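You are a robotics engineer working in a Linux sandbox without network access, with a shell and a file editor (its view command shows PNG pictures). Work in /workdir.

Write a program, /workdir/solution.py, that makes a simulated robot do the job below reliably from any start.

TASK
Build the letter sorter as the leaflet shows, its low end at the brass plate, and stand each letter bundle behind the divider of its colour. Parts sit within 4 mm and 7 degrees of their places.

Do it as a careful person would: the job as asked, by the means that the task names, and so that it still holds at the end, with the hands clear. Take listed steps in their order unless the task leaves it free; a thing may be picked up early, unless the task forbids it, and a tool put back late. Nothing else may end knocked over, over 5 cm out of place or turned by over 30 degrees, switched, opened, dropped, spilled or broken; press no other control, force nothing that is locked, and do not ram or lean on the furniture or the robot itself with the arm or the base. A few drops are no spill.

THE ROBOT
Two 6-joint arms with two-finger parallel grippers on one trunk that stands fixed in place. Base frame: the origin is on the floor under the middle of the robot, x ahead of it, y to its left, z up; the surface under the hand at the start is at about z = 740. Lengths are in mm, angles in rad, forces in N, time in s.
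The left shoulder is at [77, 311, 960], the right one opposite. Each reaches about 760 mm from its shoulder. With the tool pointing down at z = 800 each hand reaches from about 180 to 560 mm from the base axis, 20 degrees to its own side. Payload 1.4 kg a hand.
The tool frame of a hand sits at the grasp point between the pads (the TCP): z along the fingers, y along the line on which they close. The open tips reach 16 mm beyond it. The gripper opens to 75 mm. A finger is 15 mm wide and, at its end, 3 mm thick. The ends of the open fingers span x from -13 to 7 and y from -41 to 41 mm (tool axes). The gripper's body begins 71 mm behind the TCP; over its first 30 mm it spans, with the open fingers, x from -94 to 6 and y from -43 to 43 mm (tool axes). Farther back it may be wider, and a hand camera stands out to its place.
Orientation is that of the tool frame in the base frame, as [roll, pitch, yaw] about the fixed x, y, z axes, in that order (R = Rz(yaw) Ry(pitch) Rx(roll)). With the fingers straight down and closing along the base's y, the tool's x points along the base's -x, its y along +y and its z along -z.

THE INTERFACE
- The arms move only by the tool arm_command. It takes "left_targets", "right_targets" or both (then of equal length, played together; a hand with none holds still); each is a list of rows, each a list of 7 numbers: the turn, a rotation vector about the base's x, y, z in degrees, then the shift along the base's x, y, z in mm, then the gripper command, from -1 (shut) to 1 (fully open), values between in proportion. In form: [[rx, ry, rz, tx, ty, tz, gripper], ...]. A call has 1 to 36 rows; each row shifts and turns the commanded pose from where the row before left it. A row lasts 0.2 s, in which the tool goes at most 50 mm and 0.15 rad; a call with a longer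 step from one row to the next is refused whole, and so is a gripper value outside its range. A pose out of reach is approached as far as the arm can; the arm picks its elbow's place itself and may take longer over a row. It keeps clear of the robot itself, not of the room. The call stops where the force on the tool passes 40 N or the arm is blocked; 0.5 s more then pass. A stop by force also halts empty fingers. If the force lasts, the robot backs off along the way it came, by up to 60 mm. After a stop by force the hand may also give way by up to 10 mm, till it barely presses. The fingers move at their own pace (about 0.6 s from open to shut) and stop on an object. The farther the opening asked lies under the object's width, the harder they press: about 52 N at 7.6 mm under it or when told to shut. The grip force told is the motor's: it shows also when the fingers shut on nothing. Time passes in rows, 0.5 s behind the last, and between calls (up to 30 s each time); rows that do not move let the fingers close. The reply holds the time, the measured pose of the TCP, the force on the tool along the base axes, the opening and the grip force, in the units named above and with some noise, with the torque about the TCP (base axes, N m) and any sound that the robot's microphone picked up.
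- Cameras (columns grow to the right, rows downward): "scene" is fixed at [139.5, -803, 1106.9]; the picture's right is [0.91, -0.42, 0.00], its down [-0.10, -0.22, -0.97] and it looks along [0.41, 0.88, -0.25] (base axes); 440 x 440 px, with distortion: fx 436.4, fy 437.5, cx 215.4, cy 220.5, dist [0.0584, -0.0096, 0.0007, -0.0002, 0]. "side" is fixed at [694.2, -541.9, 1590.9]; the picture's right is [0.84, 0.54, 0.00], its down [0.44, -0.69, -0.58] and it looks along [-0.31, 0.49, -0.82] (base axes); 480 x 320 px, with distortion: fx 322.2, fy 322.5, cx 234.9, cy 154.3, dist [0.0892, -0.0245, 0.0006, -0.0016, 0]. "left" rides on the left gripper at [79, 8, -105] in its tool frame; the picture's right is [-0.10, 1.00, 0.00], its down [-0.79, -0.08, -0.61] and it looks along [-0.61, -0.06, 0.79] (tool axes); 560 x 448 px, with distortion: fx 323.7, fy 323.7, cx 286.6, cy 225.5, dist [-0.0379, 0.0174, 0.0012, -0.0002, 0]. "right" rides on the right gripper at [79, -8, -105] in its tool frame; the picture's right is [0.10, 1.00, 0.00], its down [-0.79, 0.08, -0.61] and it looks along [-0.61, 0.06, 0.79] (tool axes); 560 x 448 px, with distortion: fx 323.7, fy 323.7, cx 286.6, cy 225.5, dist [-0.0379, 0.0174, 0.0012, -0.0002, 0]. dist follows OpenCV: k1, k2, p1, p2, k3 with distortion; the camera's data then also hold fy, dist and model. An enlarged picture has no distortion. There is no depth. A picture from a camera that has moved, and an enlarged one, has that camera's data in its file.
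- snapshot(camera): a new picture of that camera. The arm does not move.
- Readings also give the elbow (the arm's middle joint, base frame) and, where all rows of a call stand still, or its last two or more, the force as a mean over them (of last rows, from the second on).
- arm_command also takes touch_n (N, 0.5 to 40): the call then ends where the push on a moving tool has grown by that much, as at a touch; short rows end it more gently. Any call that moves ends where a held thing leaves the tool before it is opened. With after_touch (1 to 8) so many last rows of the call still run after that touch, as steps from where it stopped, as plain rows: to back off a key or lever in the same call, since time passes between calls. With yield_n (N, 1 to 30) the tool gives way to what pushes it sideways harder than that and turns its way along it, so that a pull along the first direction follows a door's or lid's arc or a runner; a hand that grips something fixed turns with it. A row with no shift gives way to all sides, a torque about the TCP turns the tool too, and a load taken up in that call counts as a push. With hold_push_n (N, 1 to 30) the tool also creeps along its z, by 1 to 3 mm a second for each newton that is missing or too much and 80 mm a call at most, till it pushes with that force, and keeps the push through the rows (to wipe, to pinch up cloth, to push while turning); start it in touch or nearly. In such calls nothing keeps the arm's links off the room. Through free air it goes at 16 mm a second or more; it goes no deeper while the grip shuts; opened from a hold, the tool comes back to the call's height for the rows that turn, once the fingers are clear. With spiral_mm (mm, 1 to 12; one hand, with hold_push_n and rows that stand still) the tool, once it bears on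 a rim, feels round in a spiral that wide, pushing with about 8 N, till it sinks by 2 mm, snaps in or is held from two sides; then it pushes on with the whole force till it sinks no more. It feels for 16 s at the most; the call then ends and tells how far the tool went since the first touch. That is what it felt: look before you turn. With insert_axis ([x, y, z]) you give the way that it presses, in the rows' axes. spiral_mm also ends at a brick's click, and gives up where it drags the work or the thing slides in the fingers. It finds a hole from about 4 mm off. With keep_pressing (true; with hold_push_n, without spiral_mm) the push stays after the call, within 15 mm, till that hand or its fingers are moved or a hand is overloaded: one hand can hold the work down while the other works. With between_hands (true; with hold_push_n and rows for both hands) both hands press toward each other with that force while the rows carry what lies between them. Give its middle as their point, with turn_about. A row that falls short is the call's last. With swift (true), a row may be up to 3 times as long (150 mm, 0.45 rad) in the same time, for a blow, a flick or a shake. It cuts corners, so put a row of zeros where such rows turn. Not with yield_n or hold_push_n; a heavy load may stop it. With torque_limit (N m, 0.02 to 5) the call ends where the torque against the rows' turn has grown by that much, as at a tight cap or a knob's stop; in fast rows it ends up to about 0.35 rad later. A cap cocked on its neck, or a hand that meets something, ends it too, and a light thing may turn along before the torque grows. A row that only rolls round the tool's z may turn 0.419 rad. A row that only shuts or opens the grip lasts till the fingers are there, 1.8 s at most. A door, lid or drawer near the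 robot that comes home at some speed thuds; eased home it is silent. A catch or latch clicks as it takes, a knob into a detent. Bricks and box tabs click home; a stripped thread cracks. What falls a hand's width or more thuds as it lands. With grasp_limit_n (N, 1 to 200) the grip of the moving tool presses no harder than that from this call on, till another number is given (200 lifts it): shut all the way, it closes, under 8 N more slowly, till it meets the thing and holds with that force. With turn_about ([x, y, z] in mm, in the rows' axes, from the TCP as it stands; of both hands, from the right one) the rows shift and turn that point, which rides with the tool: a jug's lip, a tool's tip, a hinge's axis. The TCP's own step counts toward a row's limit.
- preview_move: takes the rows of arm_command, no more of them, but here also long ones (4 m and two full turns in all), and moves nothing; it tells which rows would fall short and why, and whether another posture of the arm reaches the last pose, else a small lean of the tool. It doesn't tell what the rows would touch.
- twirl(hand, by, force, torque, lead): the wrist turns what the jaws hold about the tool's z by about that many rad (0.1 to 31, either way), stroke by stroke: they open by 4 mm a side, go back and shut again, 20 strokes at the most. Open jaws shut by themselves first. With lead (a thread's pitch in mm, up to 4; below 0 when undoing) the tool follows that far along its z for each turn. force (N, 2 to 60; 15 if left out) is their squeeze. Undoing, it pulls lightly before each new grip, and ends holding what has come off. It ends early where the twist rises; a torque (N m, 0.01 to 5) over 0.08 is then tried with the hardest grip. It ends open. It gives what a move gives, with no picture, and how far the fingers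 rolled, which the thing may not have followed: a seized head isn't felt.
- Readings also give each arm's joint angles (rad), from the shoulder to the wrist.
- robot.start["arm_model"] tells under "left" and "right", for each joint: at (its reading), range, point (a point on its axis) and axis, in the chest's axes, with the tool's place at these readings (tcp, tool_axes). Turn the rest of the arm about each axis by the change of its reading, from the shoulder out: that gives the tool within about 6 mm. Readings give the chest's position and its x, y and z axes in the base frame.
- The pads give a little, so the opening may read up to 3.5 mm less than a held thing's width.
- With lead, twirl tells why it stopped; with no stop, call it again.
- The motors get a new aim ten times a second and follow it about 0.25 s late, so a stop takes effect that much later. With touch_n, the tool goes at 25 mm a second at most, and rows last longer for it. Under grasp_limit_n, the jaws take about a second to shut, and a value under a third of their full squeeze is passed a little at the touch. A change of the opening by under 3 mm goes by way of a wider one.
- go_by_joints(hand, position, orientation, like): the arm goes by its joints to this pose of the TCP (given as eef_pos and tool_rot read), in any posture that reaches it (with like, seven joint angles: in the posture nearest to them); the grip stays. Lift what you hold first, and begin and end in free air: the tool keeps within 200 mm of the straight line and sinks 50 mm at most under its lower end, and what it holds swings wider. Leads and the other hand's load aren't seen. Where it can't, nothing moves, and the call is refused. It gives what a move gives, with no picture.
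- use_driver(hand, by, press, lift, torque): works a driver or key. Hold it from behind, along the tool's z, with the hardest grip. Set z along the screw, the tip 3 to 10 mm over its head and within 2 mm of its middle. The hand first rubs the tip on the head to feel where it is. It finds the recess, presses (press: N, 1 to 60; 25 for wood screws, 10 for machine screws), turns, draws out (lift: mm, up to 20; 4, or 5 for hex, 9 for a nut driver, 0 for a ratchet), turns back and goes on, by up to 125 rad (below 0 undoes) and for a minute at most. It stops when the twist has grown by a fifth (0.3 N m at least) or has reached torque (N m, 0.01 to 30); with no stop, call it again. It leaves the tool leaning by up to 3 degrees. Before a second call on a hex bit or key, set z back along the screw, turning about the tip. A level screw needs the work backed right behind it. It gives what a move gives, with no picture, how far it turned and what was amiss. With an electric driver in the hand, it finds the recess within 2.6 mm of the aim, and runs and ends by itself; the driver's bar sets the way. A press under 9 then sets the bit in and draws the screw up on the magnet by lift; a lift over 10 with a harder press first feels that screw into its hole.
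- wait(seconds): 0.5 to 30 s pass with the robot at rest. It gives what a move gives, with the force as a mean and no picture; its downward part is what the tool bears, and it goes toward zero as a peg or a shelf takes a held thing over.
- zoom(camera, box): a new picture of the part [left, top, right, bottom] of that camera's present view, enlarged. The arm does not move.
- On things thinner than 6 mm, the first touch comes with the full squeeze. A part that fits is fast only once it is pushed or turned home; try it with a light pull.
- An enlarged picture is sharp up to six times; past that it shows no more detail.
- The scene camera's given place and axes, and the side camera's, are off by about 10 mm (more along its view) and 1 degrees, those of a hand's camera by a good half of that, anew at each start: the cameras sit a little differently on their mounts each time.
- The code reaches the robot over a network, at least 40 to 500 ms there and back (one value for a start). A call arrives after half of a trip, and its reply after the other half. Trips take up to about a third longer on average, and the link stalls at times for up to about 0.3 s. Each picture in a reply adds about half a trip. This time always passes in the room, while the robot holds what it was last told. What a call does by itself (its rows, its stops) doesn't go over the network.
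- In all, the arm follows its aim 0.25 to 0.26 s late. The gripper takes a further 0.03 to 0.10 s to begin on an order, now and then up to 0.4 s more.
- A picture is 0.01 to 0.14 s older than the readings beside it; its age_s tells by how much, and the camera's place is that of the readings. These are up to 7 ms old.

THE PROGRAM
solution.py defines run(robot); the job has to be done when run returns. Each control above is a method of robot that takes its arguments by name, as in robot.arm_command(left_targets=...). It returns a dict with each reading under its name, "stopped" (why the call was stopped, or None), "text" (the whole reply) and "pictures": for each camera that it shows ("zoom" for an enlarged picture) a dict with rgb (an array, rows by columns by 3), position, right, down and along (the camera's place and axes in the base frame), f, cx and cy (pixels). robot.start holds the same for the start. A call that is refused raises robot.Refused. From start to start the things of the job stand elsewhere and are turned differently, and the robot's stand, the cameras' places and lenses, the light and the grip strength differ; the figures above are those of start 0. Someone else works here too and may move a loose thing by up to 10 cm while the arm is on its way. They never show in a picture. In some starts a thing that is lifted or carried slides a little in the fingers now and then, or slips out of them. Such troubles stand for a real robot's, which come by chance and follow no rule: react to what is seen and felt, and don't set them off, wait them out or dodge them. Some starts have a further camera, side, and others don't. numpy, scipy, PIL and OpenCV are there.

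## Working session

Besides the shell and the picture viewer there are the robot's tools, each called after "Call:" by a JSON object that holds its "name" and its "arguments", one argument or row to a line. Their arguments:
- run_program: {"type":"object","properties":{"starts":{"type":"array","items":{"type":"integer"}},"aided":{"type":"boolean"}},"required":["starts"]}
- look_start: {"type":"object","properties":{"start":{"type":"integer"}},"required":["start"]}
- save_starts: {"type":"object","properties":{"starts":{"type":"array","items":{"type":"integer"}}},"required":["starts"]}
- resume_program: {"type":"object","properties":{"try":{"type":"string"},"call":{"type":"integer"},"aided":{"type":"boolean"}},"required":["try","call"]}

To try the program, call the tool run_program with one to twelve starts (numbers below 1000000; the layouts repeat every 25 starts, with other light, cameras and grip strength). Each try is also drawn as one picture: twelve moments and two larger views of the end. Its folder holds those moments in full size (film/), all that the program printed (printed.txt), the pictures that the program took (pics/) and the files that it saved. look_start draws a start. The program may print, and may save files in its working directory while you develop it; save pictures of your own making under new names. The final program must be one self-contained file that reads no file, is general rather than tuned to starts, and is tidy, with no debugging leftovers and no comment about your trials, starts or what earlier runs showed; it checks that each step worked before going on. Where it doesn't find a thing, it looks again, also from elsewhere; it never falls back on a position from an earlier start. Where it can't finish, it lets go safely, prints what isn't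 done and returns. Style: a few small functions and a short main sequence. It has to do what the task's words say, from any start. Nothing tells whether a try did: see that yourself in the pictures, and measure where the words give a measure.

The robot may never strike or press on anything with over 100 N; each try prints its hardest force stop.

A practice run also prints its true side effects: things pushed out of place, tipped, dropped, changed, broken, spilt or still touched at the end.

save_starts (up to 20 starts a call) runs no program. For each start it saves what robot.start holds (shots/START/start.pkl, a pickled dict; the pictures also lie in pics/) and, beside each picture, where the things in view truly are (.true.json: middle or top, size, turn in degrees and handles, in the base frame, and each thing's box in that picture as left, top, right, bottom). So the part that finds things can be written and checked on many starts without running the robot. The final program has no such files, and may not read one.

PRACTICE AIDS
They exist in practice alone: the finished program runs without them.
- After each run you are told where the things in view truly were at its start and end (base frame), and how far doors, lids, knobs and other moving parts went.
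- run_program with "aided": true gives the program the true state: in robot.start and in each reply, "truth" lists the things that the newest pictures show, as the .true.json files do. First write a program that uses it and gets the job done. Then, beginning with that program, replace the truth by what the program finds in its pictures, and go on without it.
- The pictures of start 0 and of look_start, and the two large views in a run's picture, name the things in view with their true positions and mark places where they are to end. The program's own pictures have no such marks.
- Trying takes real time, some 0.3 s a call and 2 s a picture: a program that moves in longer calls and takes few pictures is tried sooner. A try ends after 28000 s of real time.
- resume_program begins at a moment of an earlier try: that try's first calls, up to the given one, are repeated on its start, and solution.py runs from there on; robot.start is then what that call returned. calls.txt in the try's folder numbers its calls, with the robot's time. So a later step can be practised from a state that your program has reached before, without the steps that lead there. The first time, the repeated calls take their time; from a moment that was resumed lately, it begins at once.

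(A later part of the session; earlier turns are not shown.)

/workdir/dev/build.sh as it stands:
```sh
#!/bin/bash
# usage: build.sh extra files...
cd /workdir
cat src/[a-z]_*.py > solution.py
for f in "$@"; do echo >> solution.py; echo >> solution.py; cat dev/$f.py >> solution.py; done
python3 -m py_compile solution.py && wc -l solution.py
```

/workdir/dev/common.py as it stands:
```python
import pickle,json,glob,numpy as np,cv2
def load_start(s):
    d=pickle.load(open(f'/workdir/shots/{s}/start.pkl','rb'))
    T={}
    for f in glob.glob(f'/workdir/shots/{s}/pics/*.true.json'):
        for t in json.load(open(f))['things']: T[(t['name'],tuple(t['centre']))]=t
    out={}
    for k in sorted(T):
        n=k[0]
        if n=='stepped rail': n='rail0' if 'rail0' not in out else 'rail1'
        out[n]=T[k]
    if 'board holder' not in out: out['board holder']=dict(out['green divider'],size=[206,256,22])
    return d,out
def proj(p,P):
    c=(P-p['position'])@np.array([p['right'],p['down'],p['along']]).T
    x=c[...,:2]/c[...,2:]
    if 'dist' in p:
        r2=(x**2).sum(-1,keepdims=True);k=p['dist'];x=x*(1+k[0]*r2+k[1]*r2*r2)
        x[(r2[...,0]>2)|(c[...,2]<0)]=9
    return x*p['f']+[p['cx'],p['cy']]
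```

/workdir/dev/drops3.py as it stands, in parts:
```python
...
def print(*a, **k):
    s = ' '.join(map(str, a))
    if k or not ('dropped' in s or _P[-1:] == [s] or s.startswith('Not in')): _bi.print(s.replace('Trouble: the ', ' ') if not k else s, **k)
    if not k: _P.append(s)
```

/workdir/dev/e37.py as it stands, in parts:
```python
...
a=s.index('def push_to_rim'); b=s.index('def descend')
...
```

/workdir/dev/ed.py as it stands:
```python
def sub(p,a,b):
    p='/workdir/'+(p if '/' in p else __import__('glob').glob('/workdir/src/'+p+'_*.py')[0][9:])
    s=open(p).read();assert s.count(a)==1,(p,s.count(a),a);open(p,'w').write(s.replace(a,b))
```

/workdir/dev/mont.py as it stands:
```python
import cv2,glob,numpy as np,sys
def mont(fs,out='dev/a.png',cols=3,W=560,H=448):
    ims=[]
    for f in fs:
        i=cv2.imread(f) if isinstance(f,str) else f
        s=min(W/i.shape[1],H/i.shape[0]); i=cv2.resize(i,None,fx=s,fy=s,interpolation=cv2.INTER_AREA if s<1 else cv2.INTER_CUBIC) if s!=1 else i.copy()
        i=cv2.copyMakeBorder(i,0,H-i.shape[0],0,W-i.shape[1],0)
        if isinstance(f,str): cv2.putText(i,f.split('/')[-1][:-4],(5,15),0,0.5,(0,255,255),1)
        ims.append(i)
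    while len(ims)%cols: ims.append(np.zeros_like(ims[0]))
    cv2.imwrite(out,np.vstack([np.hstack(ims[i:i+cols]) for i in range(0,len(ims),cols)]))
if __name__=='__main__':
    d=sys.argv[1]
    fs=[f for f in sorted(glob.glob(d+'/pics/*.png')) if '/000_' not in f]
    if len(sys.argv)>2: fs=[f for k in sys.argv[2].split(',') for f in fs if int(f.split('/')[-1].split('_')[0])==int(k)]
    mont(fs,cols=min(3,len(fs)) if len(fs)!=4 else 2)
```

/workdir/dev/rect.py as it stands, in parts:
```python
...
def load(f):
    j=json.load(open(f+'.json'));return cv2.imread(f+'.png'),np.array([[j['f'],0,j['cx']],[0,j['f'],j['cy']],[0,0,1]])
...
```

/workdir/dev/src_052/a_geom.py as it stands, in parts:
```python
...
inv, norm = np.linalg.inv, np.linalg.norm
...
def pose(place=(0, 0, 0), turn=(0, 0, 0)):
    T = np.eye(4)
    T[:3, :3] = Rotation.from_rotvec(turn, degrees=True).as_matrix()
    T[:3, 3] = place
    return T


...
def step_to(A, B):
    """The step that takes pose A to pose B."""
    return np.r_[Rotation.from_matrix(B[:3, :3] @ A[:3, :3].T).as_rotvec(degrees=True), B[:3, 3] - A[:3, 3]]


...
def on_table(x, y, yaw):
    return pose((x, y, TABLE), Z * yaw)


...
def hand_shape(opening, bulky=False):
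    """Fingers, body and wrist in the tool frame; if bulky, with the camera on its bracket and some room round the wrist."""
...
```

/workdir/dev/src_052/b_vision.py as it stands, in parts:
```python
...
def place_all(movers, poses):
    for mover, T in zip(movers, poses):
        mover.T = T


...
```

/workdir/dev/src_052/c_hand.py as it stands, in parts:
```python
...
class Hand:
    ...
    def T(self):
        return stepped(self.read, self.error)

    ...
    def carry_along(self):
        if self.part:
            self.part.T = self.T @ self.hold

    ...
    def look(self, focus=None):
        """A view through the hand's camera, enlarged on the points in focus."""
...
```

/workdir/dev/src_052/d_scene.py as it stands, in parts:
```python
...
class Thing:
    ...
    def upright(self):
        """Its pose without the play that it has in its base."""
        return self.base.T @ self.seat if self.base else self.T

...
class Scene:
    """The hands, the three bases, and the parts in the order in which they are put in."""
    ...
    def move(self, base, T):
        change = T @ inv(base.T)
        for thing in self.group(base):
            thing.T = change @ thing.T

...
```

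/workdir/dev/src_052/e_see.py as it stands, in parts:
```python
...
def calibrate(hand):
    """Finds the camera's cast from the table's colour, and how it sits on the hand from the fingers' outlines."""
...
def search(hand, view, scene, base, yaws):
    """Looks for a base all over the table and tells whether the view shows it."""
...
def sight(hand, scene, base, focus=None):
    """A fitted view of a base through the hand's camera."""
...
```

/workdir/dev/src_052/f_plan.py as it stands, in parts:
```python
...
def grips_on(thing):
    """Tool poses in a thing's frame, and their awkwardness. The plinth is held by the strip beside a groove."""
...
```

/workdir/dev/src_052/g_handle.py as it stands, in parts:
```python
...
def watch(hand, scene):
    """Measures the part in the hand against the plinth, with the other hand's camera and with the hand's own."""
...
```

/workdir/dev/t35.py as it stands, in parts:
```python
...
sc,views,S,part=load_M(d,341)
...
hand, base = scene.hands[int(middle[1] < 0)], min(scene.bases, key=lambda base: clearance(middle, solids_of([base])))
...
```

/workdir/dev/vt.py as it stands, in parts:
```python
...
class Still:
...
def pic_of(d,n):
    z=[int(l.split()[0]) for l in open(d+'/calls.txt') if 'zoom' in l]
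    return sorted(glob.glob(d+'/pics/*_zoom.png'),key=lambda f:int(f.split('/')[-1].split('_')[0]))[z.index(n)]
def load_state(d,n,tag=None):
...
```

View /workdir/dev/a.png

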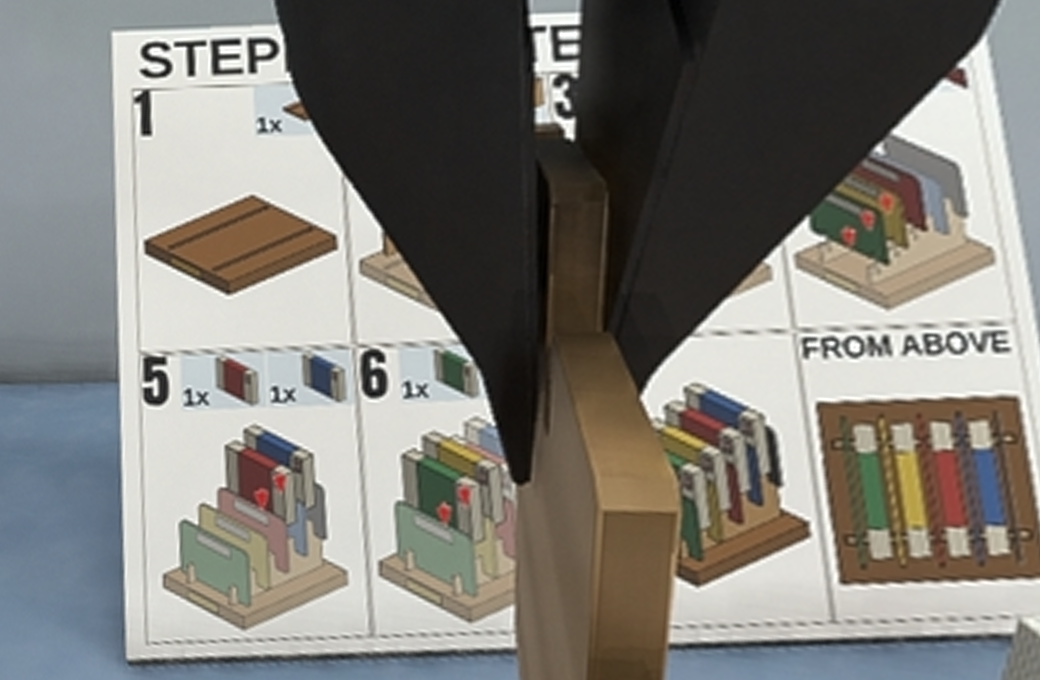

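```bash
cd /workdir; ls runs/052_start164/pics/*.png | wc -l; ls runs/052_start164/pics/ | grep png | sed 's/_zoom.png//' | tr '\n' ' ' | cut -c1-700; cat dev/mkres.py | head -30; cat dev/quick.py
```

```text
222
000_left.png 000_right.png 000_scene.png 000_side.png 002 005 007 009 012 015 016 019 020 025 028 030 039 044 048 051 061 067 071 073 076 080 083 084 086 087 089 090 093 094 096 097 101 105 107 111 114 115 118 119 121 122 124 125 128 132 135 139 142 143 145 146 148 149 151 152 156 159 162 166 168 170 172 173 175 178 179 181 182 184 187 188 190 191 193 195 197 199 200 202 204 205 208 209 212 215 217 219 221 228 230 234 237 238 240 241 243 244 246 247 249 250 253 258 260 264 267 268 270 271 273 274 276 277 279 280 283 287 289 293 295 296 299 300 302 303 305 306 309 311 313 315 329 334 337 339 343 345 346 349 350 352 353 355 356 359 364 366 370 373 374 376 377 379 380 383 384 386 387 390 393 39
"""usage: mkres.py rundir call [snippet]: builds a solution that restores the scene of that call and goes on"""
import sys,glob,pickle,base64,subprocess,numpy as np
sys.path.insert(0,'/workdir/dev')
from common import load_start
d,n=sys.argv[1],int(sys.argv[2])
f=[f for f in sorted(glob.glob(d+'/st_*.pkl'),key=lambda f:int(f.split('/')[-1].split('_')[1])) if int(f.split('/')[-1].split('_')[1])<=n][-1];print(f)
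S=pickle.load(open(f,'rb'));S.pop('truth')
if 'place' not in S:
    st,_=load_start(int(d.rstrip('/').split('start')[-1]));S['start']={k:v for k,v in st.items() if k!='pictures'}
    S['start']['pictures']={h:{k:v for k,v in st['pictures'][h].items() if k!='rgb'} for h in ('left','right')}
body=open(sys.argv[3]).read() if len(sys.argv)>3 else 'def resumed(robot, scene):\n    work(robot, scene)\n'
open('/workdir/dev/res.py','w').write('''import base64 as _b64
_STATE = _pk.loads(_b64.b64decode(%r))
def _restore(robot):
    S = _STATE; now = robot.start
    blank = np.zeros((448, 560, 3), np.uint8)
    if 'start' in S: robot.start = dict(S['start'], pictures={h: dict(p, rgb=blank) for h, p in S['start']['pictures'].items()})
    else: robot.start = dict(now, pictures={h: dict(H['lens'], rgb=blank) for h, H in S['hands'].items()})
    if 'left_eef_pos' not in robot.start: robot.start.update(now := robot.wait(seconds=.5), pictures=robot.start['pictures'])
    sc = Scene(robot); by = {t.name: t for t in sc.things}
    if 'left_eef_pos' not in now: now = robot.wait(seconds=.5)
    for t in sc.things:
        t.T, t.base, t.seat = S['T'][t.name], by.get(S['base'][t.name]), S['seat'][t.name]
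        t.place = S['place'][t.name] if 'place' in S else t.seat if t.base is sc.plinth else t.place
        t.fallen = S.get('fallen', {}).get(t.name, False)
        t.dragged = np.r_[np.zeros(3), S.get('dragged', {}).get(t.name, np.zeros(3))][-6:]
    sc.front, sc.arranged = S.get('front', 290), S.get('arranged', sc.plinth.T)
    for h in sc.hands:
        H = S['hands'][h.name]
        h.mount, h.balance, h.hold, h.part = H['mount'], H['balance'], H['hold'], by.get(H['part'])
# ---- practice: drop, retrieve and put back, without building
def _quick(robot):
    scene = Scene(robot)
    persist(survey, scene)
    rng = np.random.default_rng(int(abs(scene.plinth.T[0, 3] * 1000)))
    def pick(scene, part):
        if part.fallen: retrieve(scene, part)
        if not scene.hand_with(part):
            arrange_holder(scene, part)
            hand = scene.hand_for(part); grip, _ = best_way(scene, part)
            approach(hand, scene, part, grip)
            hand.hold = take(hand, scene, part, grip); hand.part, part.base = part, None
            hand.go(shifted(hand.T, 25 * Z), pace=6)
    def arrange_holder(scene, part):
        if part.base.T[0, 3] > 500 and can_slide(scene, part.base, step := np.array([0, 0, 0, 470 - part.base.T[0, 3], 0, 0])): slide(scene, part.base, step)
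    def back(scene, part):
        if part.fallen: retrieve(scene, part)
        if scene.hand_with(part): put_back(scene.hand_with(part), scene)
    for i in QUICK:
        part = scene.parts[i]
        persist(pick, scene, part); hand = scene.hand_with(part)
        way = unit((scene.plinth.T[:3, 3] - hand.T[:3, 3]) * (1, 1, 0))
        hand.go(hand.raised(hand.T, scene.headroom()), pace=30)
        step = np.r_[rng.normal(0, 1, 3) * (.5, .5, 2), way * rng.uniform(0, 10) + rng.normal(0, 6, 3) * (1, 1, 0)]
        hand.opening = hand.width + 8
        with suppress(Trouble): hand.command([step] * 3)
        hand.grip(0); print('PRACTICE DROP', _S.n, part.name); L('PRACTICE DROP', part.name)
        recover(scene, None)
        try:
            for scene.troubles in range(4):
                try:
                    if scene.troubles: recover(scene, last)
                    back(scene, part); break
                except Trouble as e: print(' ', e); last = e
            else: print('FAILED', part.name); part.T = part.T; continue
        finally: pass
        if part is not scene.parts[QUICK[-1]] and KEEP_OUT: pass
    withdraw(scene)
KEEP_OUT = False
QUICK = [8, 9, 7, 10, 1, 0]
_run = _quick
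```

```bash
cd /workdir; python3 - <<'EOF'
import cv2,numpy as np,glob
calls=[int(l.split()[0]) for l in open('runs/052_start164/calls.txt') if 'zoom' in l]
pics=sorted(glob.glob('runs/052_start164/pics/*_zoom.png'));print(len(calls),len(pics));m=dict(zip(calls,pics))
ims=[]
for n in (141,142,144,145,205,206):
    im=cv2.imread(m[n]);s=min(480/im.shape[1],384/im.shape[0]);im=cv2.resize(im,None,fx=s,fy=s)
    c=np.zeros((384,480,3),'u1');c[:im.shape[0],:im.shape[1]]=im;cv2.putText(c,str(n)+' '+m[n][-12:-9],(5,20),0,.7,(0,255,0),2);ims.append(c)
cv2.imwrite('dev/a.png',np.vstack([np.hstack(ims[0::2]),np.hstack(ims[1::2])]))
EOF
```

```text
218 218
```

View /workdir/dev/a.png

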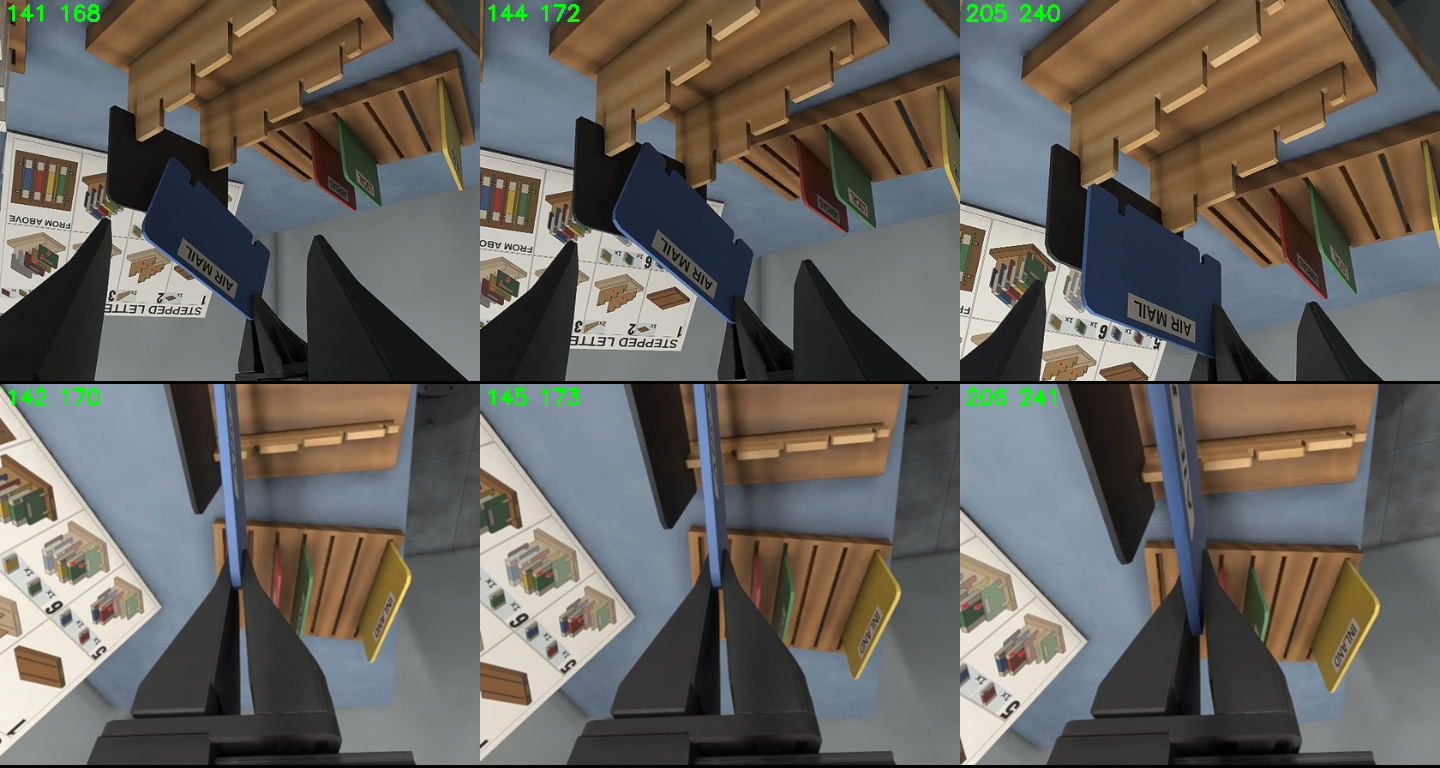

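```bash
cd /workdir/dev; cat vt.py | head -30; cat ../runs/052_start164/pics/168_zoom.json | cut -c1-400; cat > e45.py <<'EOF'
from ed import sub
sub('g','''    start, trials = [mover.T for mover in movers], []
    for radii, slid in (((), 0), ((6, 4), 0), ((18, 6, 4), 0), ((50, 12, 4), 0), ((70, 16, 4), 1)):
        place_all(movers, start)
''','''    start, trials = [mover.T for mover in movers], []
    searches = [(radii, False, 0) for radii in ((), (6, 4), (18, 6, 4), (50, 12, 4))]
    for radii, slid, swing in searches + [((70, 16, 4), True, swing) for swing in (0, 18, -18, 36, -36)]:
        place_all(movers, start)
        part.T = hand.T @ pose(turn=swing * Y) @ hand.hold
''')
EOF
python3 e45.py; cd ..; dev/build.sh; cat > dev/t48.py <<'EOF'
from vt import *
import json
d='/workdir/runs/052_start164'
calls=[int(l.split()[0]) for l in open(d+'/calls.txt') if 'zoom' in l];m=dict(zip(calls,sorted(glob.glob(d+'/pics/*_zoom.png'))))
Q=[]
def zoom(camera,box):
    f=m[Q.pop(0)];p=json.load(open(f.replace('png','json')));p['rgb']=cv2.imread(f)[...,::-1].copy();return {'pictures':{'zoom':p}}
for pair in ((141,142),(144,145),(149,150),(152,153),(157,158),(165,166),(205,206)):
    r=Still(14);r.zoom=zoom;sc=Scene(r);L,R=sc.hands
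    Q+=calls[:2];calibrate(L);calibrate(R)
    sc.plinth.T=on_table(406,-2,-98.5);sc.move(sc.holders[0],on_table(450,258,-106))
    for p in sc.parts[:3]: p.base,p.seat=sc.plinth,p.place;p.T=p.upright()
    part=sc.parts[3];part.base=None
    Q+=[pair[1]];L.look();L.width=3;L.shape=hand_shape(3)
    g,_=grips_on(part);i=np.argmin([norm(step_to(L.T,sc.plinth.T@part.place@x)*(3,3,3,1,1,0))+1000*(x[0,3]!=-66)+1000*(abs(x[2,0])>.2) for x in g])
    L.part,L.hold=part,inv(g[i]);h0=L.hold;L.carry_along()
    Q+=[139];sight(R,sc,sc.plinth)
    Q+=pair;t=time.time()
    try: watch(L,sc);print(pair,g[i][:3,3],g[i][2,0].round(2),'%.2f'%part.share,step_to(inv(h0),inv(L.hold)),L.error,'%.1f'%(time.time()-t))
    except Trouble as e: print(pair,e)
EOF
cd dev; python3 t48.py
```

```text
import sys,time,os; sys.path.insert(0,'/workdir/dev')
from common import load_start,json,glob,pickle
from mont import mont
for f in sorted(glob.glob('/workdir/src/[a-z]_*.py')): exec(compile(open(f).read() if 'a_geom' in f else open(f).read(),f,'exec'))
np.set_printoptions(precision=2,suppress=True,linewidth=160,legacy='1.25')
def heading(T): return bearing(T[:, 0])
def load_pic(f):
    p=json.load(open(f.replace('.png','.json')));p['rgb']=cv2.imread(f)[...,::-1]
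    return p
def true_poses(s):
    d,T=load_start(s%25)
    return [on_table(*T[n]['centre'][:2],T[n]['yaw']) for n in ('board holder','letter holder','sorter plinth')]
def overlay(view,things,solids,k=2):
    im=cv2.resize(np.clip(view.rgb[...,::-1],0,255).astype(np.uint8),None,fx=k,fy=k,interpolation=cv2.INTER_CUBIC)
    for t in things:
        s=visible_edges(view,t.shape,t.T,[(o.shape,o.T) for o in solids])
        if not len(s): continue
        off,st,g,w=edge_candidates(view,s,4)
        ok=((abs(off)<1.3)&(st>.15)).any(1)
        for u,o in zip((view.project(s[:,:3])+.5)*k-.5,ok): cv2.circle(im,tuple(np.round(u*4).astype(int)),4,(0,255,0) if o else (255,0,255),-1,8,2)
    return im
class Still:
    def __init__(s,st,f=None): s.start,_=load_start(st%25);s.f=f
    def zoom(s,camera,box): return dict(pictures=dict(zoom=load_pic(s.f)))
def rundir(d):
    return d if os.path.isdir(d) else sorted(glob.glob('/workdir/runs/*_start%s'%d))[-1]
def pic_of(d,n):
    z=[int(l.split()[0]) for l in open(d+'/calls.txt') if 'zoom' in l]
    return sorted(glob.glob(d+'/pics/*_zoom.png'),key=lambda f:int(f.split('/')[-1].split('_')[0]))[z.index(n)]
def load_state(d,n,tag=None):
{"position": [146.3, -208.4, 1021.0], "right": [-0.5751, 0.8182, 0.0001], "down": [0.0495, 0.0346, 0.9982], "along": [0.8167, 0.574, -0.0604], "f": 456.2, "cx": 232.7, "cy": 325.1, "age_s": 0.033}
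1774 solution.py
(141, 142) [-66.   0.  60.] -0.0 0.96 [ -0.07 -28.57   0.43  -9.45   0.01  16.71] [ 2.55  0.61 -3.23 -1.7   3.56 -5.23] 1.7
(144, 145) [-66.   0.  60.] -0.0 0.96 [ -0.14 -28.7    0.39  -9.58  -0.01  17.17] [ 2.54  0.71 -3.18 -1.66  4.09 -5.66] 1.7
(149, 150) [-66.   0.  60.] -0.0 0.91 [ -0.05 -28.59   0.39  -9.53   0.03  16.62] [ 2.65  0.59 -3.12  1.08  4.15 -5.78] 1.7
(152, 153) [-66.   0.  60.] -0.0 0.94 [ -0.09 -28.67   0.4   -9.82  -0.01  17.11] [ 2.58  0.52 -3.2   0.36  3.73 -5.34] 1.6
(157, 158) [-66.   0.  60.] -0.0 0.94 [ -0.01 -28.66   0.4   -9.8   -0.01  16.98] [ 2.58  0.56 -3.03 -0.99  4.61 -5.27] 1.8
(165, 166) [-66.   0.  60.] -0.0 0.96 [ -0.12 -28.66   0.39  -9.38   0.04  16.43] [ 2.66  0.61 -3.15 -0.45  3.4  -6.35] 1.8
(205, 206) [-66.   0.  60.] -0.0 0.98 [-0.07 -2.86  0.25 -6.58 -0.01 -0.73] [ 2.19  0.42 -3.22  0.04  4.57 -3.31] 0.4
```

```bash
cd /workdir; cat > dev/t49.py <<'EOF'
import glob,re,numpy as np
np.set_printoptions(precision=1,suppress=True,linewidth=200)
from collections import defaultdict
D=defaultdict(list)
for f in sorted(glob.glob('/workdir/runs/0[2-9]*/log.txt')):
    if int(f.split('/')[-2][:3])<25: continue
    cur=None;loose=False
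    for l in open(f):
        if ' build ' in l: cur=None;loose=False
        if 'retrieve' in l: loose=True
        m=re.search(r'\d   take \w+ (.*) x (-?\d+) lean (-?\d+)',l)
        if m and not loose: cur=[m[1].split()[-1],int(m[2]) if 'rail' in m[1] else abs(int(m[2])),None,0,0];D[tuple(cur[:2])].append(cur)
        if cur and 'left the tool' in l: cur[3]=1
        if cur and 'has not gone in' in l: cur[4]=1
        m=re.search(r'watch.*hold \[([^\]]*)\]',l)
        if cur and m and cur[2] is None: cur[2]=np.array(m[1].split(),float)
for k in sorted(D):
    v=np.array([c[2] for c in D[k] if c[2] is not None])
    if len(v): print(k,len(D[k]),'drops',sum(c[3] for c in D[k]),'miss',sum(c[4] for c in D[k]),'swing 50/90/max',np.percentile(abs(v[:,1]),[50,90,100]),'n>3:',(abs(v[:,1])>3).sum(),'slide max %.0f'%abs(v[:,5]).max())
EOF
python3 dev/t49.py
```

```text
('bundle', 0) 178 drops 2 miss 1 swing 50/90/max [0.2 0.6 1.2] n>3: 0 slide max 24
('bundle', 22) 88 drops 1 miss 0 swing 50/90/max [0.2 0.5 5.7] n>3: 2 slide max 18
('bundle', 44) 140 drops 0 miss 0 swing 50/90/max [0.2 0.6 6.9] n>3: 6 slide max 10
('divider', 0) 239 drops 1 miss 2 swing 50/90/max [0.2 0.5 3.5] n>3: 2 slide max 8
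('divider', 22) 101 drops 2 miss 2 swing 50/90/max [ 0.2  0.6 10.3] n>3: 3 slide max 12
('divider', 44) 39 drops 0 miss 0 swing 50/90/max [0.2 1.9 8.8] n>3: 3 slide max 18
('divider', 66) 177 drops 0 miss 6 swing 50/90/max [0.2 0.6 3.6] n>3: 3 slide max 8
('rail', -60) 63 drops 2 miss 2 swing 50/90/max [0.3 0.6 4.8] n>3: 3 slide max 6
('rail', -20) 20 drops 0 miss 0 swing 50/90/max [0.2 1.  4.9] n>3: 2 slide max 6
('rail', 20) 20 drops 0 miss 4 swing 50/90/max [0.2 0.7 3.1] n>3: 1 slide max 9
('rail', 60) 134 drops 1 miss 7 swing 50/90/max [0.2 0.6 7.1] n>3: 7 slide max 9
```

```bash
cd /workdir; dev/build.sh dbg; rm -rf runs/04[2-8]_*/pics
```

```text
1922 solution.py
```

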